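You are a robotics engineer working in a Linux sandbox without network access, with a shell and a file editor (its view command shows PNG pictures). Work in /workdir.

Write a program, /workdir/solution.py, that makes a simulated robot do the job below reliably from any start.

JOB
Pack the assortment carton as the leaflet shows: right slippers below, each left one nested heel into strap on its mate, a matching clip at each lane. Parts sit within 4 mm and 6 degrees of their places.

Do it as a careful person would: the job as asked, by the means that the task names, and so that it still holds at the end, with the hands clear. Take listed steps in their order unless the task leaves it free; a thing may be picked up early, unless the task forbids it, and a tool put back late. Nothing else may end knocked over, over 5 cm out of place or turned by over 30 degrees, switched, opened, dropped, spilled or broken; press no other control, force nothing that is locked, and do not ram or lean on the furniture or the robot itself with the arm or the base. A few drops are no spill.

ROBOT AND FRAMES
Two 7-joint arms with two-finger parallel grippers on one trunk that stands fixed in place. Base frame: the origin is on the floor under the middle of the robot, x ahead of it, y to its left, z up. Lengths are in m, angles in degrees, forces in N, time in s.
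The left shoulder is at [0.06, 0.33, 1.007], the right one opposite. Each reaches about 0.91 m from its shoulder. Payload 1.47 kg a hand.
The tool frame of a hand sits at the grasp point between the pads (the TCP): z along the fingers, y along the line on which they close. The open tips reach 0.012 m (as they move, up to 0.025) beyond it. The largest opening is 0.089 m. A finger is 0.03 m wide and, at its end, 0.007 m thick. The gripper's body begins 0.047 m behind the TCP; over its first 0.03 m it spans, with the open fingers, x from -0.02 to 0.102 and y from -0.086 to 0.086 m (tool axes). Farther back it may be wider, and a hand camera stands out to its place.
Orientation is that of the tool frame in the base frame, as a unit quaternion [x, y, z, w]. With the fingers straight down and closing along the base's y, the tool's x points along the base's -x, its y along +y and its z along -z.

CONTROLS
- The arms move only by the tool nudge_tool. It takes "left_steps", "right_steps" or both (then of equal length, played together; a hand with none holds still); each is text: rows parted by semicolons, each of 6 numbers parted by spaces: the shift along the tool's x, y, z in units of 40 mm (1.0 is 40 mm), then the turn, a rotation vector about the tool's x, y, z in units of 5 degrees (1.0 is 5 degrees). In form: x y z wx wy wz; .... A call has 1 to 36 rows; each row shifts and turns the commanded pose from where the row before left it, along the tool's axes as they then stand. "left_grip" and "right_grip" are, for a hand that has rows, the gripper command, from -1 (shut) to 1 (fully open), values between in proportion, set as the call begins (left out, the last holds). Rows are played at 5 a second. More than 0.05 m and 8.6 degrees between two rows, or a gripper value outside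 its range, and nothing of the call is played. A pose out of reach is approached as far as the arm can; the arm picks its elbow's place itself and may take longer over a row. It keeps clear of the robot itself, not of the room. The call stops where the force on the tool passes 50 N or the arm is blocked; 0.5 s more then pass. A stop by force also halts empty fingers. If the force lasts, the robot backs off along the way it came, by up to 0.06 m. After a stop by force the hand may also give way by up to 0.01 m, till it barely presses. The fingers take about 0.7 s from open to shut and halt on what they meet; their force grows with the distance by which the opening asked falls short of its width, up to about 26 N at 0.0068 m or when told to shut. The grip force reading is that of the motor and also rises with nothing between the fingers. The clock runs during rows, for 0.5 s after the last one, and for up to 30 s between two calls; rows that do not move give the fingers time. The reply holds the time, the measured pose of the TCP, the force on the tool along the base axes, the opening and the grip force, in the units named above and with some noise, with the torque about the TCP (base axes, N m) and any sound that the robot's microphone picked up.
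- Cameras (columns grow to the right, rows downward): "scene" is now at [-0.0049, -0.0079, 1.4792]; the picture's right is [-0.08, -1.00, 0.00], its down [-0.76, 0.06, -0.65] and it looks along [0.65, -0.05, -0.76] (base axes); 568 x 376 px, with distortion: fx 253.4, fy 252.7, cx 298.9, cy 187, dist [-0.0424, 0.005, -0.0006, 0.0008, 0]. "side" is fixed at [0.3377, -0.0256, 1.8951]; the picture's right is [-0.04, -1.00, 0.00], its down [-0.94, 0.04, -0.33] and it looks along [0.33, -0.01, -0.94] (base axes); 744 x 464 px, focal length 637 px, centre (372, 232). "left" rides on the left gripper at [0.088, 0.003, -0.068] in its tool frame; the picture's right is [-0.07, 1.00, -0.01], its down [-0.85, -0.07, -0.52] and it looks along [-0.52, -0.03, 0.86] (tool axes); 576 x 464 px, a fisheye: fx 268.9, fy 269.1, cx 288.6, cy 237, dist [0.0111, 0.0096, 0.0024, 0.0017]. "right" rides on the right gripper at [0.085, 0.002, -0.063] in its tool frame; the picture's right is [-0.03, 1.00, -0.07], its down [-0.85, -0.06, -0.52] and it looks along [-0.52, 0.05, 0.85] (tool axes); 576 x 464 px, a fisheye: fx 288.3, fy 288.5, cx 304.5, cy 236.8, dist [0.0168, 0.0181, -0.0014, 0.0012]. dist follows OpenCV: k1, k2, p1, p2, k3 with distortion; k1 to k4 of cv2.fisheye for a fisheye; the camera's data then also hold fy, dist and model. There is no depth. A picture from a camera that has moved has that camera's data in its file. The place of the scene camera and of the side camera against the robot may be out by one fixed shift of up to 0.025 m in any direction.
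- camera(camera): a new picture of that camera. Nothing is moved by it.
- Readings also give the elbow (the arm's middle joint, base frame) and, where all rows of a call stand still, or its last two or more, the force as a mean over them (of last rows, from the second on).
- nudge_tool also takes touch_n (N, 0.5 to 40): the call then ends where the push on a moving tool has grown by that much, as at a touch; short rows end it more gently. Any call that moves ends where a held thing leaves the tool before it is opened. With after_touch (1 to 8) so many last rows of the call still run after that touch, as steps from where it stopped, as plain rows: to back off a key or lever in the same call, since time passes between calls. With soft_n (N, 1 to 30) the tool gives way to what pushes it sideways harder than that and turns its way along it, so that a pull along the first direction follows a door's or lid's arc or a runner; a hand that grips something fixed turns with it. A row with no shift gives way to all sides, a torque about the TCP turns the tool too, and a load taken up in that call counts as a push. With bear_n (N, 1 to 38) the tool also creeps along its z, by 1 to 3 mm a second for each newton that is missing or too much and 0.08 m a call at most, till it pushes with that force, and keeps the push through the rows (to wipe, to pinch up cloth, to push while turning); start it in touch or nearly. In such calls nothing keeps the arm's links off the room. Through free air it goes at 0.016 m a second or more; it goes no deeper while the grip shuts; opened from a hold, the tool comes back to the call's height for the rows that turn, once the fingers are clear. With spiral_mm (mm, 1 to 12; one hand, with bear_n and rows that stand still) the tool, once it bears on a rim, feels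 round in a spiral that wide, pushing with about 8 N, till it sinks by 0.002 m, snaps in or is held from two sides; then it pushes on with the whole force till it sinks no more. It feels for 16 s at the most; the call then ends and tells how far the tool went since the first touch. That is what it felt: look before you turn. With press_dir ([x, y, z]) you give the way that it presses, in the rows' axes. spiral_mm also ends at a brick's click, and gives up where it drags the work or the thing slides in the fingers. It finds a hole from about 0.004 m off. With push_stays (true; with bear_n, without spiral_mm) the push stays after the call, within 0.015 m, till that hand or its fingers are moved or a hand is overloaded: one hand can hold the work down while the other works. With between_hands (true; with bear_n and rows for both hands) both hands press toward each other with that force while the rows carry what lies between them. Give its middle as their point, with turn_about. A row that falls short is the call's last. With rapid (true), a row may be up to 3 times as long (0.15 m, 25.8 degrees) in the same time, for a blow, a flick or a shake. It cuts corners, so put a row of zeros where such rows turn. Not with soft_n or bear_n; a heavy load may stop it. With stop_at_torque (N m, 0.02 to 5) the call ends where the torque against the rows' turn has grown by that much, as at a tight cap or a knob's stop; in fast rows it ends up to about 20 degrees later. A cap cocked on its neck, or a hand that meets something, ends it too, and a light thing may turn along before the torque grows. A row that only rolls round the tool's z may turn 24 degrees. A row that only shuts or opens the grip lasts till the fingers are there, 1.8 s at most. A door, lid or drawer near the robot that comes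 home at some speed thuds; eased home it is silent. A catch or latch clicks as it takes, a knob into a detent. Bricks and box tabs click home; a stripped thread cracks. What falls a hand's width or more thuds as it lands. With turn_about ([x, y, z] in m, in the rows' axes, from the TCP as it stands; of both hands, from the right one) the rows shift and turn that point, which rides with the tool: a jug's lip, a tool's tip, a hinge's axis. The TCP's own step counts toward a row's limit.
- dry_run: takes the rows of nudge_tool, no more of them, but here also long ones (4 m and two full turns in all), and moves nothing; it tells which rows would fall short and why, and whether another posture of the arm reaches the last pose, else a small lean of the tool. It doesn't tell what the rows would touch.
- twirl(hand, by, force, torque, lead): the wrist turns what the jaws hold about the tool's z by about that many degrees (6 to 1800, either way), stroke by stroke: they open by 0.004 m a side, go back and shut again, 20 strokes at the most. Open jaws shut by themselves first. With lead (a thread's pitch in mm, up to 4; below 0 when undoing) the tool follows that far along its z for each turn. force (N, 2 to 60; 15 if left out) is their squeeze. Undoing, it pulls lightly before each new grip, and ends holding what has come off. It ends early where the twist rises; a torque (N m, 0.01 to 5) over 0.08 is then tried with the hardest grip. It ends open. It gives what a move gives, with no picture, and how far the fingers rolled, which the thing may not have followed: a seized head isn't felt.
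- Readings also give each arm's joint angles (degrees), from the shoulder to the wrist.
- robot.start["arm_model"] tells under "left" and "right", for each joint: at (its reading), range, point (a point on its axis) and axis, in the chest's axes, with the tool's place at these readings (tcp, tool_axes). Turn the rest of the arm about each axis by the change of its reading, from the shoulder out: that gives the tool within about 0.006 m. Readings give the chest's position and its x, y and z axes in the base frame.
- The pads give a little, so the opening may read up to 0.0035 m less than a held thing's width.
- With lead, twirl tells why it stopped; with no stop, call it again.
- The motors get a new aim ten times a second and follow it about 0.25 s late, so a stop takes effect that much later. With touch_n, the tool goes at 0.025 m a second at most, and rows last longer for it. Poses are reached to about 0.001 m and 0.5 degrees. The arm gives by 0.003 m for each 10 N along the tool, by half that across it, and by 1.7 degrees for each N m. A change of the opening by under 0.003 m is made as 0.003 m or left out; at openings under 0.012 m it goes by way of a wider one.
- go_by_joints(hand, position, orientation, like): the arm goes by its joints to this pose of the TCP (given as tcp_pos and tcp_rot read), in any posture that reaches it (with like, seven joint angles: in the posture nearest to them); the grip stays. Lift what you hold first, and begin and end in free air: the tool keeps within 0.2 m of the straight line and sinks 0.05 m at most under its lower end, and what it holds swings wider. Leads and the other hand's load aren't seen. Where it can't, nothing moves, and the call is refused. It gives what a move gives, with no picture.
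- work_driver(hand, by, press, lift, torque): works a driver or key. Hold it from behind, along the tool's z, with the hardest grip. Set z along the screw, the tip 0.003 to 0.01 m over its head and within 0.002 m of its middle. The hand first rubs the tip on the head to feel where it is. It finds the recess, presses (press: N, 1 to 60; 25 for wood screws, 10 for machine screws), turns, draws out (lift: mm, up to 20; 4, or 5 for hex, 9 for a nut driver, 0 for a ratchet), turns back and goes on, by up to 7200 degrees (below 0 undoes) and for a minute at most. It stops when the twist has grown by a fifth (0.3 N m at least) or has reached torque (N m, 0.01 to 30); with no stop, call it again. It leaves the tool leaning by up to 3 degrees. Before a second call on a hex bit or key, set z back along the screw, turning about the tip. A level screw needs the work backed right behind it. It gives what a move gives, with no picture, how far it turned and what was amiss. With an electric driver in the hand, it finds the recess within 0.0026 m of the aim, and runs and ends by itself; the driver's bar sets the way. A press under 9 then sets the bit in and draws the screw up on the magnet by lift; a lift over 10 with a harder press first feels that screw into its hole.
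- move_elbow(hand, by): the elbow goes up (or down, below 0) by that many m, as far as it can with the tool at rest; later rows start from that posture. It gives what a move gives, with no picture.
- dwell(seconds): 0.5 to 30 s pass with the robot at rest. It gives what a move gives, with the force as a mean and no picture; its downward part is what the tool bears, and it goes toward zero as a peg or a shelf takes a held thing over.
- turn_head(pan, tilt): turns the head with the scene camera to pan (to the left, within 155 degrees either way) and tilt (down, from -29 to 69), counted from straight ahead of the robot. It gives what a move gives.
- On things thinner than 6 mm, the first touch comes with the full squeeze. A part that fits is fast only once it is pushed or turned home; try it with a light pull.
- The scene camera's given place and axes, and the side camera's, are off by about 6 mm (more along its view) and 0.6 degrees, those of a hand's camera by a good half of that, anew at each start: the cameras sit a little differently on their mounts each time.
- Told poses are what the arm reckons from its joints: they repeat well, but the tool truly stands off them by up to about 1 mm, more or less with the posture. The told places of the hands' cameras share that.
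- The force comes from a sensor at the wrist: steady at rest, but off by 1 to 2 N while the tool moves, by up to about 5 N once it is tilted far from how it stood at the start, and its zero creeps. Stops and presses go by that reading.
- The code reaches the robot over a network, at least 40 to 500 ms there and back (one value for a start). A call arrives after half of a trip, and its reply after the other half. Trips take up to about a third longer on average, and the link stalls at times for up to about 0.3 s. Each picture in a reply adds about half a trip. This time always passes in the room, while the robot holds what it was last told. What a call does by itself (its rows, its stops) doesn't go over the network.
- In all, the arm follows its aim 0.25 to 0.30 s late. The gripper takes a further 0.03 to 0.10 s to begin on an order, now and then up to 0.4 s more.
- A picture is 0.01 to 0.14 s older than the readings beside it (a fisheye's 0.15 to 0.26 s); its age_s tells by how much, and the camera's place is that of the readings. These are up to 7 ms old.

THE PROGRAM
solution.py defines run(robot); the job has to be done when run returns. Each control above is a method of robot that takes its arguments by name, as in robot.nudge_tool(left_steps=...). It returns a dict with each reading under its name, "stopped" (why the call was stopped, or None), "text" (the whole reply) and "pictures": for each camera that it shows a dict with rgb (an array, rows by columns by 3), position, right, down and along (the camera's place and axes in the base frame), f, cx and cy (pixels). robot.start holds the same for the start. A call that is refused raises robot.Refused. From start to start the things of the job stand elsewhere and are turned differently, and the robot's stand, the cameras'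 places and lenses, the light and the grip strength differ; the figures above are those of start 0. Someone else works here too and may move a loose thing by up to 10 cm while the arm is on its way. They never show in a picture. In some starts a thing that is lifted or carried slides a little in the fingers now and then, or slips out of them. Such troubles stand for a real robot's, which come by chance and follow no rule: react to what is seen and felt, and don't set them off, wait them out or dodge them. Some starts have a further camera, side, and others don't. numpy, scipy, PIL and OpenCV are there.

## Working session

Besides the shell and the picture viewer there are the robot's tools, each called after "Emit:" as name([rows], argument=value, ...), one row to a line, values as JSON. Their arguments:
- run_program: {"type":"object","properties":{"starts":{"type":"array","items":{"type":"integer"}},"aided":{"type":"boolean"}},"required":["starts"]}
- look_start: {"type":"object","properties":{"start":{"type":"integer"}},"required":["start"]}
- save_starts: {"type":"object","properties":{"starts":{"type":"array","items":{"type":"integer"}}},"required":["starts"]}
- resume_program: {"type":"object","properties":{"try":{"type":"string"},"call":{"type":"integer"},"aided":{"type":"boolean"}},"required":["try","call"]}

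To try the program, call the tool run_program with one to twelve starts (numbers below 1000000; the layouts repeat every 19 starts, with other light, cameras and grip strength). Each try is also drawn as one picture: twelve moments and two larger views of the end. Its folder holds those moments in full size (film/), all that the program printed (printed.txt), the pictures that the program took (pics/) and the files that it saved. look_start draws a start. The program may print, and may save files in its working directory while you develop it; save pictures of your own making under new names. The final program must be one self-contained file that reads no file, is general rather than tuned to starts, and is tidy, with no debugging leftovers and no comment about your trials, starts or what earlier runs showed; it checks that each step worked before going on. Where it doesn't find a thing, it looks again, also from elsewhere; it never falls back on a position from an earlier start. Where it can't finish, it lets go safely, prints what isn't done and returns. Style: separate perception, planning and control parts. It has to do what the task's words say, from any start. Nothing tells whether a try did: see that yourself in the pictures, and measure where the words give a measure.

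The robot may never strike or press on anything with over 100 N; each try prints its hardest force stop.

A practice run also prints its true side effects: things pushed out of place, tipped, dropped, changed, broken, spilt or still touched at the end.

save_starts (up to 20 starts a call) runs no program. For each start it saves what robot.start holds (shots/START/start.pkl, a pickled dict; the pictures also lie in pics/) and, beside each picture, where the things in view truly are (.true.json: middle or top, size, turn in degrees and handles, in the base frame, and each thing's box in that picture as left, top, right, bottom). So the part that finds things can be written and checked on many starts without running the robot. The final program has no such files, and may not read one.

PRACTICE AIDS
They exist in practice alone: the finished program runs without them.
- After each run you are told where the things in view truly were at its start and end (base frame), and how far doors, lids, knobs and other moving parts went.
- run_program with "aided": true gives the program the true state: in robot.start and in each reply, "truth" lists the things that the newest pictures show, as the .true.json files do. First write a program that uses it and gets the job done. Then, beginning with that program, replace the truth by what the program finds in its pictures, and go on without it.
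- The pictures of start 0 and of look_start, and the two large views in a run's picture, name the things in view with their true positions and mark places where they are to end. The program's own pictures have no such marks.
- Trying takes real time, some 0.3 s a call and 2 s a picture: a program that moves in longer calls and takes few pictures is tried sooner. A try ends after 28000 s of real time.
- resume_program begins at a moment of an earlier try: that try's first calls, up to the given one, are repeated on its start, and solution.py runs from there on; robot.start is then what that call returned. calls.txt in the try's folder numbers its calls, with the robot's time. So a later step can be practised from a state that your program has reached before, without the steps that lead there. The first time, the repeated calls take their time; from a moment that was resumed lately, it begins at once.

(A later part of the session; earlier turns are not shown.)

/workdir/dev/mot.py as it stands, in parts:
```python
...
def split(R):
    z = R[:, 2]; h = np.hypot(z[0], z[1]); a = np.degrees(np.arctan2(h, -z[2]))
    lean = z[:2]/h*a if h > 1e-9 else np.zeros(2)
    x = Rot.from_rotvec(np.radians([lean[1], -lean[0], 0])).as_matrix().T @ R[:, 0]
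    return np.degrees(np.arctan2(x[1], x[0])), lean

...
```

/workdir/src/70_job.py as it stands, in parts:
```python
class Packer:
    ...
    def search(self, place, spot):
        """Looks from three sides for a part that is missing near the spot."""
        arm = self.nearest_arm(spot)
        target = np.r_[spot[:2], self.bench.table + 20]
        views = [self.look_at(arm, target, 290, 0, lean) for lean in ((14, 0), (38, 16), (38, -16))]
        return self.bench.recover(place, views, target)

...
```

Emit:
run_program(starts=[100,101,102,103,104,105,106,107,108,109,110,111], aided=true)

```text
start 100: the program ran to its end; ended at 1830 s after 769 calls; force stops 0; side effects: none; picture: runs/022_start100/film.png
truly, at the start (base frame, m): slotted end piece middle [0.753, -0.174, 0.757], turned 1.0 degrees; slotted end piece middle [0.699, -0.217, 0.757], turned 2.0 degrees; card divider middle [0.639, 0.241, 0.767], turned -175.0 degrees; card divider middle [0.642, 0.214, 0.767], turned -175.0 degrees; card divider middle [0.644, 0.187, 0.767], turned -175.0 degrees; small pink right-foot slipper middle [0.614, 0.391, 0.757], turned -180.0 degrees; small pink left-foot slipper middle [0.701, 0.407, 0.757], turned 172.0 degrees; pink size clip middle [0.715, -0.276, 0.746], turned 33.0 degrees; small green right-foot slipper middle [0.67, -0.429, 0.757], turned -176.0 degrees; small green left-foot slipper middle [0.849, 0.398, 0.757], turned 39.0 degrees; green size clip middle [0.642, -0.296, 0.746], turned 22.0 degrees; small blue right-foot slipper middle [0.894, -0.392, 0.757], turned -10.0 degrees; small blue left-foot slipper middle [0.525, 0.384, 0.757], turned 11.0 degrees; blue size clip middle [0.576, -0.307, 0.746],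 turned 154.0 degrees; small white right-foot slipper middle [0.566, -0.402, 0.757], turned 8.0 degrees; small white left-foot slipper middle [0.783, -0.391, 0.757], turned -172.0 degrees
truly, at the end (base frame, m): slotted end piece middle [0.816, 0.013, 0.761], turned -87.0 degrees; slotted end piece middle [0.558, 0.0, 0.761], turned 93.0 degrees; card divider middle [0.683, 0.08, 0.766], turned -177.0 degrees; card divider middle [0.688, 0.007, 0.766], turned -177.0 degrees; card divider middle [0.691, -0.068, 0.766], turned -177.0 degrees; small pink right-foot slipper middle [0.714, 0.118, 0.761], turned -85.0 degrees; small pink left-foot slipper middle [0.647, 0.115, 0.778], turned 94.0 degrees; pink size clip middle [0.542, 0.109, 0.799], turned 93.0 degrees; small green right-foot slipper middle [0.718, 0.044, 0.761], turned -87.0 degrees; small green left-foot slipper middle [0.651, 0.042, 0.778], turned 92.0 degrees; green size clip middle [0.546, 0.035, 0.799], turned 93.0 degrees; small blue right-foot slipper middle [0.724, -0.03, 0.761], turned -86.0 degrees; small blue left-foot slipper middle [0.675, -0.029, 0.789], turned 86.0 degrees; blue size clip middle [0.549, -0.039, 0.799], turned -87.0 degrees; small white right-foot slipper middle [0.723, -0.103, 0.761], turned -87.0 degrees; small white left-foot slipper middle [0.658, -0.105, 0.778], turned 93.0 degrees

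start 101: the program ran to its end; ended at 2880 s after 1030 calls; force stops 0; side effects: none; picture: runs/022_start101/film.png
truly, at the start (base frame, m): slotted end piece middle [0.702, -0.337, 0.757], turned -12.0 degrees; slotted end piece middle [0.615, -0.368, 0.757], turned -14.0 degrees; card divider middle [0.729, 0.118, 0.767], turned 167.0 degrees; card divider middle [0.723, 0.091, 0.767], turned -13.0 degrees; card divider middle [0.717, 0.065, 0.767], turned 167.0 degrees; small pink right-foot slipper middle [0.601, 0.281, 0.757], turned -23.0 degrees; small pink left-foot slipper middle [0.714, -0.564, 0.757], turned -2.0 degrees; pink size clip middle [0.489, -0.305, 0.746], turned -15.0 degrees; small green right-foot slipper middle [0.808, -0.565, 0.757], turned -31.0 degrees; small green left-foot slipper middle [0.472, -0.55, 0.757], turned 172.0 degrees; green size clip middle [0.598, -0.45, 0.746], turned -19.0 degrees; small blue right-foot slipper middle [0.891, 0.192, 0.757], turned -162.0 degrees; small blue left-foot slipper middle [0.797, 0.231, 0.757], turned -9.0 degrees; blue size clip middle [0.699, -0.425, 0.746], turned -15.0 degrees; small white right-foot slipper middle [0.583, -0.552, 0.757], turned 12.0 degrees; small white left-foot slipper middle [0.701, 0.268, 0.757], turned -1.0 degrees
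truly, at the end (base frame, m): slotted end piece middle [0.806, -0.15, 0.761], turned -99.0 degrees; slotted end piece middle [0.549, -0.107, 0.761], turned 81.0 degrees; card divider middle [0.69, -0.055, 0.766], turned 171.0 degrees; card divider middle [0.677, -0.128, 0.766], turned -9.0 degrees; card divider middle [0.666, -0.201, 0.766], turned 171.0 degrees; small pink right-foot slipper middle [0.728, -0.024, 0.761], turned -99.0 degrees; small pink left-foot slipper middle [0.672, -0.009, 0.785], turned 80.0 degrees; pink size clip middle [0.558, 0.005, 0.799], turned 80.0 degrees; small green right-foot slipper middle [0.717, -0.098, 0.761], turned -99.0 degrees; small green left-foot slipper middle [0.67, -0.094, 0.789], turned 78.0 degrees; green size clip middle [0.546, -0.068, 0.799], turned 81.0 degrees; small blue right-foot slipper middle [0.939, 0.16, 0.757], turned 173.0 degrees; small blue left-foot slipper middle [0.797, 0.231, 0.757], turned -9.0 degrees; blue size clip middle [0.534, -0.14, 0.799], turned 81.0 degrees; small white right-foot slipper middle [0.692, -0.244, 0.761], turned -99.0 degrees; small white left-foot slipper middle [0.636, -0.231, 0.786], turned 77.0 degrees

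start 102: the program ran to its end; ended at 1486 s after 671 calls; force stops 0; side effects: none; picture: runs/022_start102/film.png
truly, at the start (base frame, m): slotted end piece middle [0.684, -0.249, 0.759], turned -9.0 degrees; slotted end piece middle [0.649, -0.288, 0.759], turned -6.0 degrees; card divider middle [0.713, 0.207, 0.769], turned 170.0 degrees; card divider middle [0.708, 0.18, 0.769], turned 170.0 degrees; card divider middle [0.704, 0.153, 0.769], turned 170.0 degrees; small pink right-foot slipper middle [0.855, -0.492, 0.759], turned -176.0 degrees; small pink left-foot slipper middle [0.525, -0.489, 0.759], turned 162.0 degrees; pink size clip middle [0.711, -0.377, 0.748], turned 20.0 degrees; small green right-foot slipper middle [0.557, 0.354, 0.759], turned 179.0 degrees; small green left-foot slipper middle [0.722, -0.48, 0.759], turned -6.0 degrees; green size clip middle [0.847, -0.315, 0.748], turned -131.0 degrees; small blue right-foot slipper middle [0.906, 0.341, 0.759], turned -174.0 degrees; small blue left-foot slipper middle [0.763, 0.349, 0.759], turned -24.0 degrees; blue size clip middle [0.516, -0.351, 0.748], turned 165.0 degrees; small white right-foot slipper middle [0.637, -0.463, 0.759], turned -9.0 degrees; small white left-foot slipper middle [0.667, 0.34, 0.759], turned -5.0 degrees
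truly, at the end (base frame, m): slotted end piece middle [0.816, -0.062, 0.763], turned -94.0 degrees; slotted end piece middle [0.552, -0.046, 0.763], turned 86.0 degrees; card divider middle [0.69, 0.021, 0.768], turned 176.0 degrees; card divider middle [0.684, -0.054, 0.768], turned 176.0 degrees; card divider middle [0.68, -0.129, 0.768], turned 177.0 degrees; small pink right-foot slipper middle [0.729, 0.055, 0.763], turned -91.0 degrees; small pink left-foot slipper middle [0.658, 0.061, 0.78], turned 85.0 degrees; pink size clip middle [0.725, -0.342, 0.74], turned 41.0 degrees; small green right-foot slipper middle [0.722, -0.02, 0.763], turned -92.0 degrees; small green left-foot slipper middle [0.655, -0.015, 0.78], turned 85.0 degrees; green size clip middle [0.544, -0.008, 0.802], turned -93.0 degrees; small blue right-foot slipper middle [0.716, -0.096, 0.763], turned -92.0 degrees; small blue left-foot slipper middle [0.65, -0.091, 0.78], turned 86.0 degrees; blue size clip middle [0.54, -0.084, 0.802], turned -93.0 degrees; small white right-foot slipper middle [0.711, -0.171, 0.763], turned -93.0 degrees; small white left-foot slipper middle [0.645, -0.166, 0.78], turned 83.0 degrees

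start 103: the program ran to its end; ended at 488 s after 194 calls; force stops 0; side effects: none; picture: runs/022_start103/film.png
truly, at the start (base frame, m): slotted end piece middle [0.667, -0.274, 0.755], turned -2.0 degrees; slotted end piece middle [0.682, -0.333, 0.755], turned -10.0 degrees; card divider middle [0.727, 0.168, 0.766], turned -175.0 degrees; card divider middle [0.73, 0.14, 0.766], turned -175.0 degrees; card divider middle [0.732, 0.113, 0.766], turned -175.0 degrees; small pink right-foot slipper middle [0.598, 0.299, 0.755], turned -6.0 degrees; small pink left-foot slipper middle [0.618, -0.502, 0.755], turned -4.0 degrees; pink size clip middle [0.691, -0.368, 0.745], turned -9.0 degrees; small green right-foot slipper middle [0.887, -0.46, 0.755], turned -14.0 degrees; small green left-foot slipper middle [0.676, 0.297, 0.755], turned -6.0 degrees; green size clip middle [0.795, -0.411, 0.745], turned 178.0 degrees; small blue right-foot slipper middle [0.717, -0.504, 0.755], turned -16.0 degrees; small blue left-foot slipper middle [0.781, 0.296, 0.755], turned 172.0 degrees; blue size clip middle [0.561, -0.363, 0.745], turned 129.0 degrees; small white right-foot slipper middle [0.889, 0.27, 0.755], turned 174.0 degrees; small white left-foot slipper middle [0.534, -0.495, 0.755], turned 11.0 degrees
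truly, at the end (base frame, m): slotted end piece middle [0.667, -0.274, 0.755], turned -2.0 degrees; slotted end piece middle [0.682, -0.333, 0.755], turned -10.0 degrees; card divider middle [0.727, 0.168, 0.766], turned -175.0 degrees; card divider middle [0.73, 0.14, 0.766], turned -175.0 degrees; card divider middle [0.732, 0.113, 0.766], turned -175.0 degrees; small pink right-foot slipper middle [0.598, 0.299, 0.755], turned -6.0 degrees; small pink left-foot slipper middle [0.618, -0.502, 0.755], turned -4.0 degrees; pink size clip middle [0.554, 0.034, 0.798], turned 85.0 degrees; small green right-foot slipper middle [0.887, -0.46, 0.755], turned -14.0 degrees; small green left-foot slipper middle [0.676, 0.297, 0.755], turned -6.0 degrees; green size clip middle [0.549, -0.04, 0.798], turned -95.0 degrees; small blue right-foot slipper middle [0.717, -0.504, 0.755], turned -16.0 degrees; small blue left-foot slipper middle [0.781, 0.296, 0.755], turned 172.0 degrees; blue size clip middle [0.542, -0.118, 0.798], turned -94.0 degrees; small white right-foot slipper middle [0.889, 0.27, 0.755], turned 174.0 degrees; small white left-foot slipper middle [0.534, -0.495, 0.755], turned 11.0 degrees

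start 104: the program ran to its end; ended at 502 s after 189 calls; force stops 0; side effects: none; picture: runs/022_start104/film.png
truly, at the start (base frame, m): slotted end piece middle [0.642, -0.237, 0.761], turned -8.0 degrees; slotted end piece middle [0.634, -0.296, 0.761], turned -4.0 degrees; card divider middle [0.758, 0.197, 0.771], turned -176.0 degrees; card divider middle [0.76, 0.171, 0.771], turned -176.0 degrees; card divider middle [0.762, 0.145, 0.771], turned -176.0 degrees; small pink right-foot slipper middle [0.548, -0.484, 0.761], turned 164.0 degrees; small pink left-foot slipper middle [0.738, -0.468, 0.761], turned -13.0 degrees; pink size clip middle [0.634, -0.33, 0.751], turned 172.0 degrees; small green right-foot slipper middle [0.896, -0.336, 0.761], turned 18.0 degrees; small green left-foot slipper middle [0.551, 0.325, 0.761], turned -172.0 degrees; green size clip middle [0.692, -0.354, 0.751], turned 19.0 degrees; small blue right-foot slipper middle [0.722, 0.313, 0.761], turned -10.0 degrees; small blue left-foot slipper middle [0.638, -0.435, 0.761], turned 2.0 degrees; blue size clip middle [0.573, -0.335, 0.751], turned 174.0 degrees; small white right-foot slipper middle [0.86, 0.362, 0.761], turned 4.0 degrees; small white left-foot slipper middle [0.634, 0.316, 0.761], turned 16.0 degrees
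truly, at the end (base frame, m): slotted end piece middle [0.808, -0.045, 0.765], turned -91.0 degrees; slotted end piece middle [0.554, -0.041, 0.765], turned 89.0 degrees; card divider middle [0.758, 0.197, 0.771], turned -176.0 degrees; card divider middle [0.76, 0.171, 0.771], turned -176.0 degrees; card divider middle [0.762, 0.145, 0.771], turned -176.0 degrees; small pink right-foot slipper middle [0.548, -0.484, 0.761], turned 164.0 degrees; small pink left-foot slipper middle [0.738, -0.468, 0.761], turned -13.0 degrees; pink size clip middle [0.546, 0.068, 0.802], turned -91.0 degrees; small green right-foot slipper middle [0.896, -0.336, 0.761], turned 18.0 degrees; small green left-foot slipper middle [0.551, 0.325, 0.761], turned -172.0 degrees; green size clip middle [0.545, -0.004, 0.802], turned 89.0 degrees; small blue right-foot slipper middle [0.722, 0.313, 0.761], turned -10.0 degrees; small blue left-foot slipper middle [0.638, -0.435, 0.761], turned 2.0 degrees; blue size clip middle [0.544, -0.077, 0.802], turned -91.0 degrees; small white right-foot slipper middle [0.86, 0.362, 0.761], turned 4.0 degrees; small white left-foot slipper middle [0.634, 0.316, 0.761], turned 16.0 degrees

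start 105: the program ran to its end; ended at 1536 s after 663 calls; force stops 0; side effects: none; picture: runs/022_start105/film.png
truly, at the start (base frame, m): slotted end piece middle [0.682, -0.271, 0.756], turned 3.0 degrees; slotted end piece middle [0.69, -0.314, 0.756], turned -2.0 degrees; card divider middle [0.715, 0.186, 0.767], turned 164.0 degrees; card divider middle [0.708, 0.16, 0.767], turned 164.0 degrees; card divider middle [0.7, 0.135, 0.767], turned 164.0 degrees; small pink right-foot slipper middle [0.601, 0.36, 0.756], turned 1.0 degrees; small pink left-foot slipper middle [0.795, 0.278, 0.756], turned -174.0 degrees; pink size clip middle [0.725, -0.364, 0.746], turned -179.0 degrees; small green right-foot slipper middle [0.911, -0.448, 0.756], turned 0.0 degrees; small green left-foot slipper middle [0.761, -0.473, 0.756], turned 5.0 degrees; green size clip middle [0.668, -0.396, 0.746], turned 24.0 degrees; small blue right-foot slipper middle [0.878, 0.287, 0.756], turned 180.0 degrees; small blue left-foot slipper middle [0.545, -0.516, 0.756], turned 7.0 degrees; blue size clip middle [0.605, -0.363, 0.746], turned -36.0 degrees; small white right-foot slipper middle [0.648, -0.51, 0.756], turned -24.0 degrees; small white left-foot slipper middle [0.675, 0.313, 0.756], turned -16.0 degrees
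truly, at the end (base frame, m): slotted end piece middle [0.831, -0.084, 0.76], turned -94.0 degrees; slotted end piece middle [0.574, -0.068, 0.76], turned 86.0 degrees; card divider middle [0.708, -0.003, 0.766], turned 176.0 degrees; card divider middle [0.702, -0.075, 0.766], turned 176.0 degrees; card divider middle [0.698, -0.148, 0.766], turned 176.0 degrees; small pink right-foot slipper middle [0.741, 0.032, 0.76], turned -92.0 degrees; small pink left-foot slipper middle [0.679, 0.036, 0.777], turned 86.0 degrees; pink size clip middle [0.572, 0.044, 0.798], turned -94.0 degrees; small green right-foot slipper middle [0.736, -0.041, 0.76], turned -92.0 degrees; small green left-foot slipper middle [0.672, -0.036, 0.777], turned 84.0 degrees; green size clip middle [0.567, -0.03, 0.798], turned 86.0 degrees; small blue right-foot slipper middle [0.733, -0.115, 0.76], turned -93.0 degrees; small blue left-foot slipper middle [0.667, -0.108, 0.777], turned 84.0 degrees; blue size clip middle [0.563, -0.101, 0.798], turned 86.0 degrees; small white right-foot slipper middle [0.729, -0.188, 0.76], turned -92.0 degrees; small white left-foot slipper middle [0.664, -0.181, 0.777], turned 86.0 degrees

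start 106: the program ran to its end; ended at 1240 s after 566 calls; force stops 0; side effects: none; picture: runs/022_start106/film.png
truly, at the start (base frame, m): slotted end piece middle [0.647, -0.258, 0.755], turned 2.0 degrees; slotted end piece middle [0.628, -0.315, 0.755], turned 8.0 degrees; card divider middle [0.714, 0.197, 0.76], turned -174.0 degrees; card divider middle [0.715, 0.151, 0.765], turned -174.0 degrees; card divider middle [0.731, 0.109, 0.76], turned -172.0 degrees; small pink right-foot slipper middle [0.582, 0.363, 0.755], turned 8.0 degrees; small pink left-foot slipper middle [0.773, -0.46, 0.755], turned -9.0 degrees; pink size clip middle [0.709, -0.402, 0.745], turned -13.0 degrees; small green right-foot slipper middle [0.883, 0.26, 0.755], turned -180.0 degrees; small green left-foot slipper middle [0.515, -0.452, 0.755], turned -8.0 degrees; green size clip middle [0.653, -0.395, 0.745], turned -12.0 degrees; small blue right-foot slipper middle [0.915, -0.463, 0.755], turned -35.0 degrees; small blue left-foot slipper middle [0.77, 0.28, 0.755], turned 172.0 degrees; blue size clip middle [0.838, -0.374, 0.745], turned 15.0 degrees; small white right-foot slipper middle [0.624, -0.497, 0.755], turned -6.0 degrees; small white left-foot slipper middle [0.667, 0.325, 0.755], turned -1.0 degrees
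truly, at the end (base frame, m): slotted end piece middle [0.814, -0.078, 0.758], turned -94.0 degrees; slotted end piece middle [0.563, -0.062, 0.758], turned 86.0 degrees; card divider middle [0.693, 0.001, 0.764], turned 176.0 degrees; card divider middle [0.688, -0.07, 0.764], turned 176.0 degrees; card divider middle [0.684, -0.142, 0.764], turned 176.0 degrees; small pink right-foot slipper middle [0.73, 0.034, 0.758], turned -93.0 degrees; small pink left-foot slipper middle [0.665, 0.04, 0.775], turned 84.0 degrees; pink size clip middle [0.56, 0.045, 0.796], turned 86.0 degrees; small green right-foot slipper middle [0.723, -0.037, 0.758], turned -89.0 degrees; small green left-foot slipper middle [0.66, -0.033, 0.775], turned 86.0 degrees; green size clip middle [0.555, -0.026, 0.796], turned 86.0 degrees; small blue right-foot slipper middle [0.719, -0.11, 0.758], turned -93.0 degrees; small blue left-foot slipper middle [0.654, -0.104, 0.775], turned 86.0 degrees; blue size clip middle [0.551, -0.099, 0.796], turned 86.0 degrees; small white right-foot slipper middle [0.712, -0.182, 0.758], turned -94.0 degrees; small white left-foot slipper middle [0.651, -0.176, 0.775], turned 85.0 degrees

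start 107: the program ran to its end; ended at 1329 s after 637 calls; force stops 0; side effects: none; picture: runs/022_start107/film.png
truly, at the start (base frame, m): slotted end piece middle [0.687, -0.179, 0.766], turned 5.0 degrees; slotted end piece middle [0.727, -0.216, 0.766], turned 1.0 degrees; card divider middle [0.633, 0.277, 0.776], turned -180.0 degrees; card divider middle [0.654, 0.251, 0.776], turned -180.0 degrees; card divider middle [0.654, 0.225, 0.776], turned -180.0 degrees; small pink right-foot slipper middle [0.59, -0.376, 0.766], turned -179.0 degrees; small pink left-foot slipper middle [0.542, 0.436, 0.766], turned -149.0 degrees; pink size clip middle [0.892, -0.185, 0.756], turned -2.0 degrees; small green right-foot slipper middle [0.891, -0.332, 0.766], turned 6.0 degrees; small green left-foot slipper middle [0.834, 0.454, 0.766], turned -165.0 degrees; green size clip middle [0.622, -0.28, 0.756], turned -5.0 degrees; small blue right-foot slipper middle [0.675, -0.378, 0.766], turned -171.0 degrees; small blue left-foot slipper middle [0.774, -0.369, 0.766], turned 3.0 degrees; blue size clip middle [0.731, -0.273, 0.756], turned -25.0 degrees; small white right-foot slipper middle [0.641, 0.41, 0.766], turned 178.0 degrees; small white left-foot slipper middle [0.747, 0.416, 0.766], turned -180.0 degrees
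truly, at the end (base frame, m): slotted end piece middle [0.828, 0.049, 0.77], turned -86.0 degrees; slotted end piece middle [0.573, 0.032, 0.77], turned 94.0 degrees; card divider middle [0.71, 0.158, 0.782], turned -176.0 degrees; card divider middle [0.7, 0.04, 0.776], turned -176.0 degrees; card divider middle [0.706, -0.032, 0.776], turned -176.0 degrees; small pink right-foot slipper middle [0.55, -0.244, 0.766], turned -9.0 degrees; small pink left-foot slipper middle [0.542, 0.436, 0.766], turned -149.0 degrees; pink size clip middle [0.892, -0.185, 0.756], turned -2.0 degrees; small green right-foot slipper middle [0.732, 0.084, 0.77], turned -83.0 degrees; small green left-foot slipper middle [0.587, 0.079, 0.809], turned -98.0 degrees; green size clip middle [0.596, -0.248, 0.748], turned -7.0 degrees; small blue right-foot slipper middle [0.642, -0.189, 0.766], turned -178.0 degrees; small blue left-foot slipper middle [0.774, -0.369, 0.766], turned 3.0 degrees; blue size clip middle [0.736, -0.275, 0.756], turned -22.0 degrees; small white right-foot slipper middle [0.641, 0.093, 0.81], turned -174.0 degrees; small white left-foot slipper middle [0.747, 0.416, 0.766], turned -180.0 degrees
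Stopped: the part has slipped out of the fingers.

start 108: the program ran to its end; ended at 951 s after 449 calls; force stops 0; side effects: lane pink right on the floor; lane white left is still touched; picture: runs/022_start108/film.png
truly, at the start (base frame, m): slotted end piece middle [0.652, -0.333, 0.758], turned -6.0 degrees; slotted end piece middle [0.604, -0.391, 0.758], turned -10.0 degrees; card divider middle [0.736, 0.124, 0.769], turned 174.0 degrees; card divider middle [0.733, 0.096, 0.769], turned 174.0 degrees; card divider middle [0.73, 0.069, 0.769], turned 174.0 degrees; small pink right-foot slipper middle [0.613, 0.289, 0.758], turned -1.0 degrees; small pink left-foot slipper middle [0.483, -0.551, 0.758], turned 160.0 degrees; pink size clip middle [0.717, -0.488, 0.747], turned 2.0 degrees; small green right-foot slipper middle [0.577, -0.567, 0.758], turned 6.0 degrees; small green left-foot slipper middle [0.655, -0.588, 0.758], turned 1.0 degrees; green size clip middle [0.522, -0.415, 0.747], turned -20.0 degrees; small blue right-foot slipper middle [0.91, 0.262, 0.758], turned 153.0 degrees; small blue left-foot slipper middle [0.784, 0.228, 0.758], turned -12.0 degrees; blue size clip middle [0.766, -0.473, 0.747], turned -6.0 degrees; small white right-foot slipper middle [0.896, -0.485, 0.758], turned -32.0 degrees; small white left-foot slipper middle [0.701, 0.244, 0.758], turned 3.0 degrees
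truly, at the end (base frame, m): slotted end piece middle [0.867, 0.176, 0.768], turned -71.0 degrees; slotted end piece middle [0.612, 0.089, 0.768], turned 109.0 degrees; card divider middle [0.714, 0.205, 0.771], turned -161.0 degrees; card divider middle [0.74, 0.133, 0.774], turned -161.0 degrees; card divider middle [0.764, 0.06, 0.777], turned -161.0 degrees; small pink right-foot slipper middle [-0.009, 0.41, 0.018], turned -35.0 degrees; small pink left-foot slipper middle [0.483, -0.551, 0.758], turned 160.0 degrees; pink size clip middle [0.717, -0.488, 0.747], turned 2.0 degrees; small green right-foot slipper middle [0.754, 0.184, 0.766], turned -73.0 degrees; small green left-foot slipper middle [0.693, 0.163, 0.784], turned 110.0 degrees; green size clip middle [0.522, -0.415, 0.747], turned -20.0 degrees; small blue right-foot slipper middle [0.771, 0.11, 0.769], turned -75.0 degrees; small blue left-foot slipper middle [0.764, 0.374, 0.758], turned -116.0 degrees; blue size clip middle [0.766, -0.473, 0.747], turned -6.0 degrees; small white right-foot slipper middle [0.792, 0.027, 0.772], turned -77.0 degrees; small white left-foot slipper middle [0.567, 0.498, 0.989], turned 21.0 degrees
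Stopped: the part has slipped out of the fingers.

start 109: the program ran to its end; ended at 1372 s after 634 calls; force stops 0; side effects: none; picture: runs/022_start109/film.png
truly, at the start (base frame, m): slotted end piece middle [0.676, -0.231, 0.769], turned -6.0 degrees; slotted end piece middle [0.656, -0.273, 0.769], turned -6.0 degrees; card divider middle [0.661, 0.24, 0.779], turned 167.0 degrees; card divider middle [0.655, 0.214, 0.779], turned 167.0 degrees; card divider middle [0.658, 0.167, 0.775], turned 171.0 degrees; small pink right-foot slipper middle [0.57, 0.393, 0.769], turned -25.0 degrees; small pink left-foot slipper middle [0.616, -0.437, 0.769], turned 167.0 degrees; pink size clip middle [0.801, -0.317, 0.758], turned 10.0 degrees; small green right-foot slipper middle [0.857, -0.429, 0.769], turned -18.0 degrees; small green left-foot slipper middle [0.724, -0.421, 0.769], turned 166.0 degrees; green size clip middle [0.566, -0.363, 0.758], turned 0.0 degrees; small blue right-foot slipper middle [0.661, 0.353, 0.769], turned 169.0 degrees; small blue left-foot slipper middle [0.527, -0.475, 0.769], turned 2.0 degrees; blue size clip middle [0.691, -0.322, 0.758], turned 16.0 degrees; small white right-foot slipper middle [0.905, 0.334, 0.769], turned 139.0 degrees; small white left-foot slipper middle [0.753, 0.335, 0.769], turned 9.0 degrees
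truly, at the end (base frame, m): slotted end piece middle [0.822, -0.032, 0.773], turned -92.0 degrees; slotted end piece middle [0.56, -0.023, 0.773], turned 88.0 degrees; card divider middle [0.694, 0.046, 0.778], turned 178.0 degrees; card divider middle [0.69, -0.028, 0.778], turned 178.0 degrees; card divider middle [0.689, -0.102, 0.778], turned 178.0 degrees; small pink right-foot slipper middle [0.727, 0.081, 0.773], turned -92.0 degrees; small pink left-foot slipper middle [0.663, 0.084, 0.79], turned 88.0 degrees; pink size clip middle [0.554, 0.088, 0.811], turned 88.0 degrees; small green right-foot slipper middle [0.723, 0.007, 0.773], turned -92.0 degrees; small green left-foot slipper middle [0.66, 0.011, 0.79], turned 87.0 degrees; green size clip middle [0.551, 0.014, 0.811], turned 88.0 degrees; small blue right-foot slipper middle [0.723, -0.068, 0.773], turned -91.0 degrees; small blue left-foot slipper middle [0.658, -0.064, 0.79], turned 86.0 degrees; blue size clip middle [0.549, -0.062, 0.811], turned 88.0 degrees; small white right-foot slipper middle [0.721, -0.143, 0.773], turned -91.0 degrees; small white left-foot slipper middle [0.656, -0.139, 0.79], turned 87.0 degrees

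start 110: the program ran to its end; ended at 1282 s after 546 calls; force stops 0; side effects: none; picture: runs/022_start110/film.png
truly, at the start (base frame, m): slotted end piece middle [0.675, -0.281, 0.768], turned -12.0 degrees; slotted end piece middle [0.692, -0.319, 0.768], turned -11.0 degrees; card divider middle [0.697, 0.184, 0.779], turned 172.0 degrees; card divider middle [0.693, 0.157, 0.779], turned 172.0 degrees; card divider middle [0.668, 0.114, 0.774], turned 170.0 degrees; small pink right-foot slipper middle [0.68, 0.311, 0.768], turned 178.0 degrees; small pink left-foot slipper middle [0.725, -0.504, 0.768], turned -10.0 degrees; pink size clip middle [0.65, -0.346, 0.757], turned 8.0 degrees; small green right-foot slipper middle [0.6, 0.303, 0.768], turned 2.0 degrees; small green left-foot slipper middle [0.768, 0.315, 0.768], turned -178.0 degrees; green size clip middle [0.691, -0.366, 0.757], turned 23.0 degrees; small blue right-foot slipper middle [0.629, -0.454, 0.768], turned -17.0 degrees; small blue left-foot slipper middle [0.532, -0.463, 0.768], turned 2.0 degrees; blue size clip middle [0.588, -0.366, 0.757], turned 175.0 degrees; small white right-foot slipper middle [0.873, -0.497, 0.768], turned 19.0 degrees; small white left-foot slipper middle [0.89, 0.31, 0.768], turned -25.0 degrees
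truly, at the end (base frame, m): slotted end piece middle [0.834, -0.085, 0.772], turned -94.0 degrees; slotted end piece middle [0.564, -0.067, 0.772], turned 86.0 degrees; card divider middle [0.703, 0.0, 0.778], turned 176.0 degrees; card divider middle [0.698, -0.076, 0.778], turned 176.0 degrees; card divider middle [0.693, -0.153, 0.778], turned 176.0 degrees; small pink right-foot slipper middle [0.74, 0.036, 0.772], turned -93.0 degrees; small pink left-foot slipper middle [0.673, 0.041, 0.79], turned 85.0 degrees; pink size clip middle [0.562, 0.05, 0.812], turned 86.0 degrees; small green right-foot slipper middle [0.734, -0.041, 0.772], turned -94.0 degrees; small green left-foot slipper middle [0.666, -0.035, 0.79], turned 86.0 degrees; green size clip middle [0.557, -0.028, 0.812], turned 86.0 degrees; small blue right-foot slipper middle [0.729, -0.118, 0.772], turned -94.0 degrees; small blue left-foot slipper middle [0.663, -0.112, 0.79], turned 84.0 degrees; blue size clip middle [0.552, -0.105, 0.812], turned -94.0 degrees; small white right-foot slipper middle [0.724, -0.195, 0.772], turned -93.0 degrees; small white left-foot slipper middle [0.657, -0.19, 0.79], turned 84.0 degrees

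start 111: the program ran to its end; ended at 1669 s after 714 calls; force stops 0; side effects: none; picture: runs/022_start111/film.png
truly, at the start (base frame, m): slotted end piece middle [0.692, -0.284, 0.766], turned -10.0 degrees; slotted end piece middle [0.664, -0.318, 0.766], turned -9.0 degrees; card divider middle [0.688, 0.154, 0.777], turned 169.0 degrees; card divider middle [0.682, 0.127, 0.777], turned 169.0 degrees; card divider middle [0.677, 0.1, 0.777], turned 169.0 degrees; small pink right-foot slipper middle [0.603, 0.343, 0.766], turned 12.0 degrees; small pink left-foot slipper middle [0.513, -0.52, 0.766], turned 172.0 degrees; pink size clip middle [0.691, -0.383, 0.756], turned 41.0 degrees; small green right-foot slipper middle [0.883, -0.495, 0.766], turned -11.0 degrees; small green left-foot slipper middle [0.687, 0.291, 0.766], turned -7.0 degrees; green size clip middle [0.869, -0.36, 0.756], turned -139.0 degrees; small blue right-foot slipper middle [0.9, 0.263, 0.766], turned 179.0 degrees; small blue left-foot slipper middle [0.684, -0.537, 0.766], turned 171.0 degrees; blue size clip middle [0.763, -0.375, 0.756], turned -172.0 degrees; small white right-foot slipper middle [0.618, -0.467, 0.766], turned -10.0 degrees; small white left-foot slipper middle [0.797, 0.28, 0.766], turned -163.0 degrees
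truly, at the end (base frame, m): slotted end piece middle [0.824, -0.107, 0.77], turned -96.0 degrees; slotted end piece middle [0.561, -0.079, 0.77], turned 84.0 degrees; card divider middle [0.701, -0.018, 0.776], turned 174.0 degrees; card divider middle [0.693, -0.093, 0.776], turned 174.0 degrees; card divider middle [0.685, -0.169, 0.776], turned 174.0 degrees; small pink right-foot slipper middle [0.738, 0.016, 0.77], turned -95.0 degrees; small pink left-foot slipper middle [0.67, 0.024, 0.788], turned 82.0 degrees; pink size clip middle [0.561, 0.035, 0.809], turned 84.0 degrees; small green right-foot slipper middle [0.731, -0.06, 0.77], turned -95.0 degrees; small green left-foot slipper middle [0.664, -0.051, 0.788], turned 82.0 degrees; green size clip middle [0.553, -0.039, 0.809], turned -96.0 degrees; small blue right-foot slipper middle [0.616, -0.122, 0.803], turned -146.0 degrees; small blue left-foot slipper middle [0.684, -0.537, 0.766], turned 171.0 degrees; blue size clip middle [0.546, -0.116, 0.809], turned -96.0 degrees; small white right-foot slipper middle [0.713, -0.211, 0.77], turned -97.0 degrees; small white left-foot slipper middle [0.646, -0.202, 0.788], turned 84.0 degrees
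```

```bash
cd /workdir && cat > sm <<'E'
#!/usr/bin/env python
"""short summary of the latest batch (or of batch N [start ...])"""
import glob, sys, re
ds = sorted(glob.glob('/workdir/runs/*')); n = sys.argv[1] if len(sys.argv) > 1 else ds[-1].split('/')[-1][:3]
for d in sorted((d for d in ds if d.split('/')[-1].startswith(n.zfill(3))), key=lambda d: int(d.split('start')[1])):
    if sys.argv[2:] and d.split('start')[1] not in sys.argv[2:]: continue
    try: L = open(d + '/log.txt').read().split('\n')
    except Exception: continue
    bad = []; out = []; step = last = v = ''; slides = 0
    for l in L:
        l = ' '.join(l.split()); w = l.split()
        if '==' in l: step = ''.join(x[:1] for x in w[2:] if x not in ('of', 'lane', 'slipper')).upper()
        m = re.search(r'assumed T\[([^\]]*)\] y(\S+) t(\d+)', l)
        slides += bool(m and (max(abs(float(x)) for x in m[1].split()) > 3.5 or int(m[3]) > 12 or abs(float(m[2])) > 4))
        if 'BAD' in l: bad.append(w[0] + ' ' + ' '.join(w[-3:-1]))
        elif 'VERDICT' in l: v = l.replace('VERDICT ', '')
        elif any(k in l for k in ('TROUBLE', 'STOP', 'Error', 'NOTE', 'TEXT', 'MISS')) and 'left the tool' not in l and 'heard' not in l:
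            t = w[1] if w[1] in ('TEXT', 'MISS') else re.sub(r'stopped in row \d+ \(\w+ hand\): |TROUBLE |the |something |has ', '', l.split(' ', 1)[1])[:22]
            if step + t != last: out.append('%s %s %s' % (l.split('|')[0], step, t))
            else: out[-1] += '+'
            last = step + t
    print('#', d.split('start')[1], v, 'slides', slides, '|', '; '.join(out[:14]), '| BAD ' + '; '.join(bad[:3]) + ' (%d)' % len(bad) if bad else '')
E
./sm
```

```text
# 100 769|1830 FAIL 5.61 real 1550s slides 0 | 34  MISS; 231 R1 fingers did not find p; 496 L3 part slipped out of fi | BAD right-blue d4.6 a0.9; left-blue d22.4 a21.2 (2)
# 101 1030|2879 FAIL 105.25 real 2445s slides 0 | 284 R3 fingers did not find p; 291 R3 no hand can take part++; 350 L1 fingers did not find p; 351 L1 MISS; 568 L2 part slipped out of fi; 804 L4 fingers did not find p; 805 L4 MISS | BAD right-blue d405.3 a87.8; left-pink d12.2 a20.0; left-green d23.6 a20.2 (5)
# 102 671|1486 FAIL 112.18 real 1314s slides 1 | 507 L4 TEXT++; 510 L4 slipper met on its way; 545 C1 part slipped out of fi; 584 C1 no hand can take part | BAD right-pink d6.3 a2.4; clip-pink d448.7 a100.9 (2)
# 103 194|487 FAIL 132.62 real 451s slides 0 | 61 FEP fingers met on their w+++; 85 NEP fingers met on their w+++ | BAD piece d231.1 a92.7; piece d225.4 a87.3; divider d282.4 a9.7 (13)
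# 104 189|501 FAIL 143.21 real 460s slides 1 | 120 RD no hand can take part+++; 120 MD no hand can take part+++; 120 LD no hand can take part+++; 132 C1 MISS | BAD divider d273.4 a5.2; divider d205.1 a5.2; divider d140.8 a5.2 (11)
# 105 663|1534 FAIL 23.32 real 1343s slides 0 | 230 R2 fingers did not find p; 324 R3 part slipped out of fi; 470 L2 part is not where it s; 528 L4 part slipped out of fi; 653 C4 part slipped out of fi; 662 C4 no hand can take part++ | BAD clip-white d93.3 a1.5 (1)
# 106 566|1239 FAIL 1.12 real 1152s slides 0 | 297 R3 part is not where it s; 544 C3 MISS | BAD right-pink d4.5 a0.8 (1)
# 107 637|1328 FAIL 122.89 real 1261s slides 3 | 246 MD MISS; 300 R1 part slipped out of fi; 301 R1 MISS; 344 R1 part met on its way do; 500 R3 part slipped out of fi+; 571 R4 part is not where it s; 614 L2 part met on its way do+ | BAD divider d48.0 a90.0; right-pink d431.6 a77.3; right-green d6.3 a3.3 (13)
# 108 449|951 FAIL 284.03 real 923s slides 0 | 182 R1 part slipped out of fi+; 216 R2 fingers did not find p; 275 R3 MISS; 394 L3 part slipped out of fi+; 424 L4 part slipped out of fi; 446 L4 part met on its way do | BAD piece d319.8 a152.5; piece d222.6 a27.6; divider d295.4 a27.6 (17)
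# 109 634|1372 OK 0.92 real 1236s slides 1 | 140 RD MISS 
# 110 546|1282 OK 0.65 real 1103s slides 0 | 344 L1 fingers did not find p; 437 L4 MISS; 515 C4 fingers met on their w++ 
# 111 714|1668 FAIL 103.09 real 1555s slides 2 | 208 R2 fingers did not find p; 290 R3 part slipped out of fi; 565 L2 part slipped out of fi; 645 C2 MISS; 673 C4 part slipped out of fi; 711 C4 fingers met on their w | BAD right-blue d110.0 a66.0; left-blue d412.4 a87.0; clip-white d91.8 a88.7 (3)
```

```bash
cd /workdir && cat > seg <<'E'
#!/usr/bin/env python
"""./seg 022_start108 from to [width]: log lines by call number"""
import sys, re, glob
a, b = int(sys.argv[2]), int(sys.argv[3]); n = 0; run = sys.argv[1]
if '_' not in run: run = sorted(glob.glob('/workdir/runs/*_start' + run))[-1].split('/')[-1]
for l in open('/workdir/runs/%s/log.txt' % run):
    m = re.match(r'(\d+)\|', l); n = int(m[1]) if m else n
    l = ' '.join(l.split()); l = re.sub(r'stopped in row (\d+) \(\w+ hand\): ', r'r\1 ', l); l = re.sub(r'the held thing left the tool; the comm\w*', 'LEFT', l).replace(' of lane', '').replace('. ', ' ').replace('.]', ']')
    if a <= n <= b and ' carton 0' not in l and 'unwound' not in l: print(l[:int(sys.argv[4]) if sys.argv[4:] else 150])
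E
chmod +x seg; ./seg 108 165 218; ./seg 108 385 449; grep -h -B1 "did not find" runs/022*/log.txt | grep grip | cut -c1-80;  grep -h -B3 "did not find" runs/022*/log.txt | grep carry | cut -c1-60
```

```text
166|354 load divider w2.8/17 m0.73 [0 -0.3 -0.4] [-0 -0 0.1] assumed T[-0.4 -0.2 -0.1] y-0.4 t0 seen T[-0.5 0.1 0.2] y-0.5 t0 own t0
174|368 track divider 0.77 [0.3 -0.8 -0 ] t0 T[-1.2 0.1 0.5] y-0.5 t0
174|368 at [-0.3 0.8 -0 ] 0.1
174|368 == right slipper 1
174|368 carry left put_slipper lean 0 gcost 8 cost 19 [-32 115 14] -90
176|372 track right-pink 0.81 [0.9 0.3 0 ] t0 T[0.3 -1.7 0.6] y0.5 t0
180|382 grip w42.8/17 [4 31 -5 108 10 42 -10] twist -2 slack 170
181|383 STOP r4 LEFT w7.6 [-0.1 -0.1 -0.1] [4 27 -5 107 9 47 -9]
182|384 TROUBLE the part has slipped out of the fingers
189|392 recover right-pink 0.77 [626 210 733] t0 T[0.3 -1.4 0.6] y0.4 t0
189|392 == right slipper 1
192|400 carry left put_slipper lean 0 gcost 8 cost 19 [-32 115 14] -90
194|403 track right-pink 0.79 [0.1 0.5 0 ] t0 T[0.1 -1.8 0.6] y0.3 t0
198|412 grip w42.3/17 [11 34 -5 103 11 43 0] twist 9 slack 156
199|414 TROUBLE the part has slipped out of the fingers
201|418 EXTRA {'heard': 'thud'}
201|418 TEXT heard: thud [20 14 -6 107 -3 45 17]
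206|422 recover
206|422 == right slipper 2
209|430 carry right put_slipper lean 0 gcost 2 cost 5 [-21 38 4] -90
211|433 track right-green 0.76 [0.2 0.1 0 ] t0 T[0.9 -1.7 0.6] y-0.3 t0
215|442 grip w0.0/13 [-6 29 -14 114 -2 34 -22] twist 27 slack 190
216|445 TROUBLE the fingers did not find the part
385|829 track left-green 0.74 [0.9 1.3 -0 ] t0 T[0.1 -1.7 -0.4] y0.1 t0
385|829 at [-1.3 0.9 -0 ] -1.7
385|829 track right-green 0.66 [-0.5 -0.2 -0 ] t0 T[0.8 0.5 0.3] y0.7 t0
385|829 == left slipper 3
385|829 carry left put_slipper lean 10 gcost 10 cost 17 [5 32 64] 0
388|838 track left-blue 0.74 [0.3 0.1 0 ] t0 T[0.6 -1.9 0.6] y-0.3 t0
392|847 grip w44.4/16 [2 62 -2 54 19 57 -17] twist -4 slack 25
393|849 STOP r3 LEFT w0.0 [0 -0.6 0.5] [2 60 -2 53 19 60 -16]
394|850 TROUBLE the part has slipped out of the fingers
401|858 recover left-blue 0.76 [785 235 733] t0 T[0.6 -1.6 0.6] y-0.7 t0
401|858 == left slipper 3
401|858 carry left put_slipper lean 10 gcost 12 cost 19 [5 32 64] 0
403|864 track left-blue 0.76 [0.1 0.4 0 ] t0 T[0.5 -2.1 0.6] y-0.6 t0
407|873 grip w43.2/17 [-4 62 12 55 0 54 -9] twist -6 slack 26
408|875 STOP r4 LEFT w0.0 [-0.2 -0.4 0.6] [-4 59 12 55 0 58 -9]
409|876 TROUBLE the part has slipped out of the fingers
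416|884 recover
416|884 == left slipper 4
416|884 carry left put_slipper lean 10 gcost 10 cost 17 [5 32 64] 0
418|889 track left-white 0.72 [-1.1 0.3 0 ] t0 T[0.1 -1.4 0.6] y0.2 t0
422|898 grip w45.5/19 [-18 42 23 97 -6 33 8] twist 9 slack 133
423|900 STOP r4 LEFT w0.0 [-0.4 -0.5 0.5] [-20 38 26 97 -6 38 8]
424|901 TROUBLE the part has slipped out of the fingers
431|909 recover left-white 0.81 [697 244 733] t0 T[-0 -1.5 0.6] y0.2 t0
431|909 == left slipper 4
434|916 carry left put_slipper lean 10 gcost 10 cost 17 [5 32 64] 0
436|921 track left-white 0.80 [0.1 0.4 0 ] t0 T[-0.1 -1.9 0.6] y0.2 t0
440|930 grip w43.9/18 [4 39 -2 97 23 35 -12] twist 9 slack 133
443|937 load left-white w40.5/18 m0.77 [1.2 0 0.4] [-3.9 -0 -0.2] assumed T[1.5 -1.3 1.9] y-1.1 t4 seen T[0.3 -1.5 1.5] y-0.8 t4 own t3
446|942 felt [5 -2.5 -14.4] [0.7 0 0.4] 1 True
446|942 TROUBLE the part met something on its way down
447|947 EXTRA {'heard': 'thud, thud'}
447|947 TEXT heard: thud, thud [4 32 -3 96 21 43 -9]
449|951 VERDICT FAIL 284.03 real 923s
piece [-232.6 219.4 6.3] d319.8 a152.5 BAD
piece [36.6 219.4 6.3] d222.6 a27.6 BAD
divider [56.6 289.7 9.5] d295.4 a27.6 BAD
divider [56.6 213.2 9.5] d220.8 a27.6 BAD
divider [56.6 136.7 9.5] d148.3 a27.6 BAD
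right-pink [-792.8 330.4 -743.7] d1136.1 a63.5 BAD
right-green [-4.7 296.1 4.3] d296.2 a25.6 BAD
right-blue [23 302 7.3] d302.9 a23.6 BAD
right-white [56 299.5 10.3] d304.9 a21.6 BAD
left-pink [-97.9 -547.4 -21.5] d556.5 a78.5 BAD
left-green [4.3 266.3 4.5] d266.4 a28.6 BAD
left-blue [43.4 562 -21.5] d564.1 a162.5 BAD
left-white [-170.8 731.9 209.5] d780.3 a87.3 BAD
clip-pink [235.4 -450.5 -54.4] d511.2 a79.5 BAD
clip-green [31.7 -330.6 -54.4] d336.5 a78.5 BAD
clip-blue [281.6 -275.4 -54.4] d397.6 a87.5 BAD
clip-white own d269.8 a66.6 BAD
230|542 grip w0.0/22 [30. 36. -33. 108. 15. 42. -10.] twist -4 slack 172
283|776 grip w0.0/22 [18. 70. -10. 49. -10. 32. 9.] twist -4 slack 18
349|974 grip w12.4/28 [16. 46. 21. 80. -22. 53. -38.] twist 51 slack 83
803|2243 grip w14.1/28 [3. 24. 9. 115. -10. 36. -61.] twist 68 slack 199
229|547 grip w0.0/21 [7. 79. -27. 44. 26. 21. -15.] twist 9 slack 11
215|442 grip w0.0/13 [-6. 29. -14. 114. -2. 34. -22.] twist 27 slack 190
343|813 grip w0.0/16 [-6. 56. -3. 63. -12. 62. 7.] twist 3 slack 40
207|479 grip w0.0/15 [4. 77. -27. 41. 10. 31. 6.] twist 0 slack 8
223|523 carry left put_slipper lean 0 gcost 2 cost 4 [-20. 1
277|747 carry left put_slipper lean 30 gcost 30 cost 30 [-60
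343|955 carry right shift lean 0 gcost 8 cost 8 [-33. 111. 2
209|430 carry right put_slipper lean 0 gcost 2 cost 5 [-21. 
337|798 carry right nest_slipper lean 0 gcost 0 cost 0 [-34.
200|452 carry right put_slipper lean 35 gcost 35 cost 63 [-6
```

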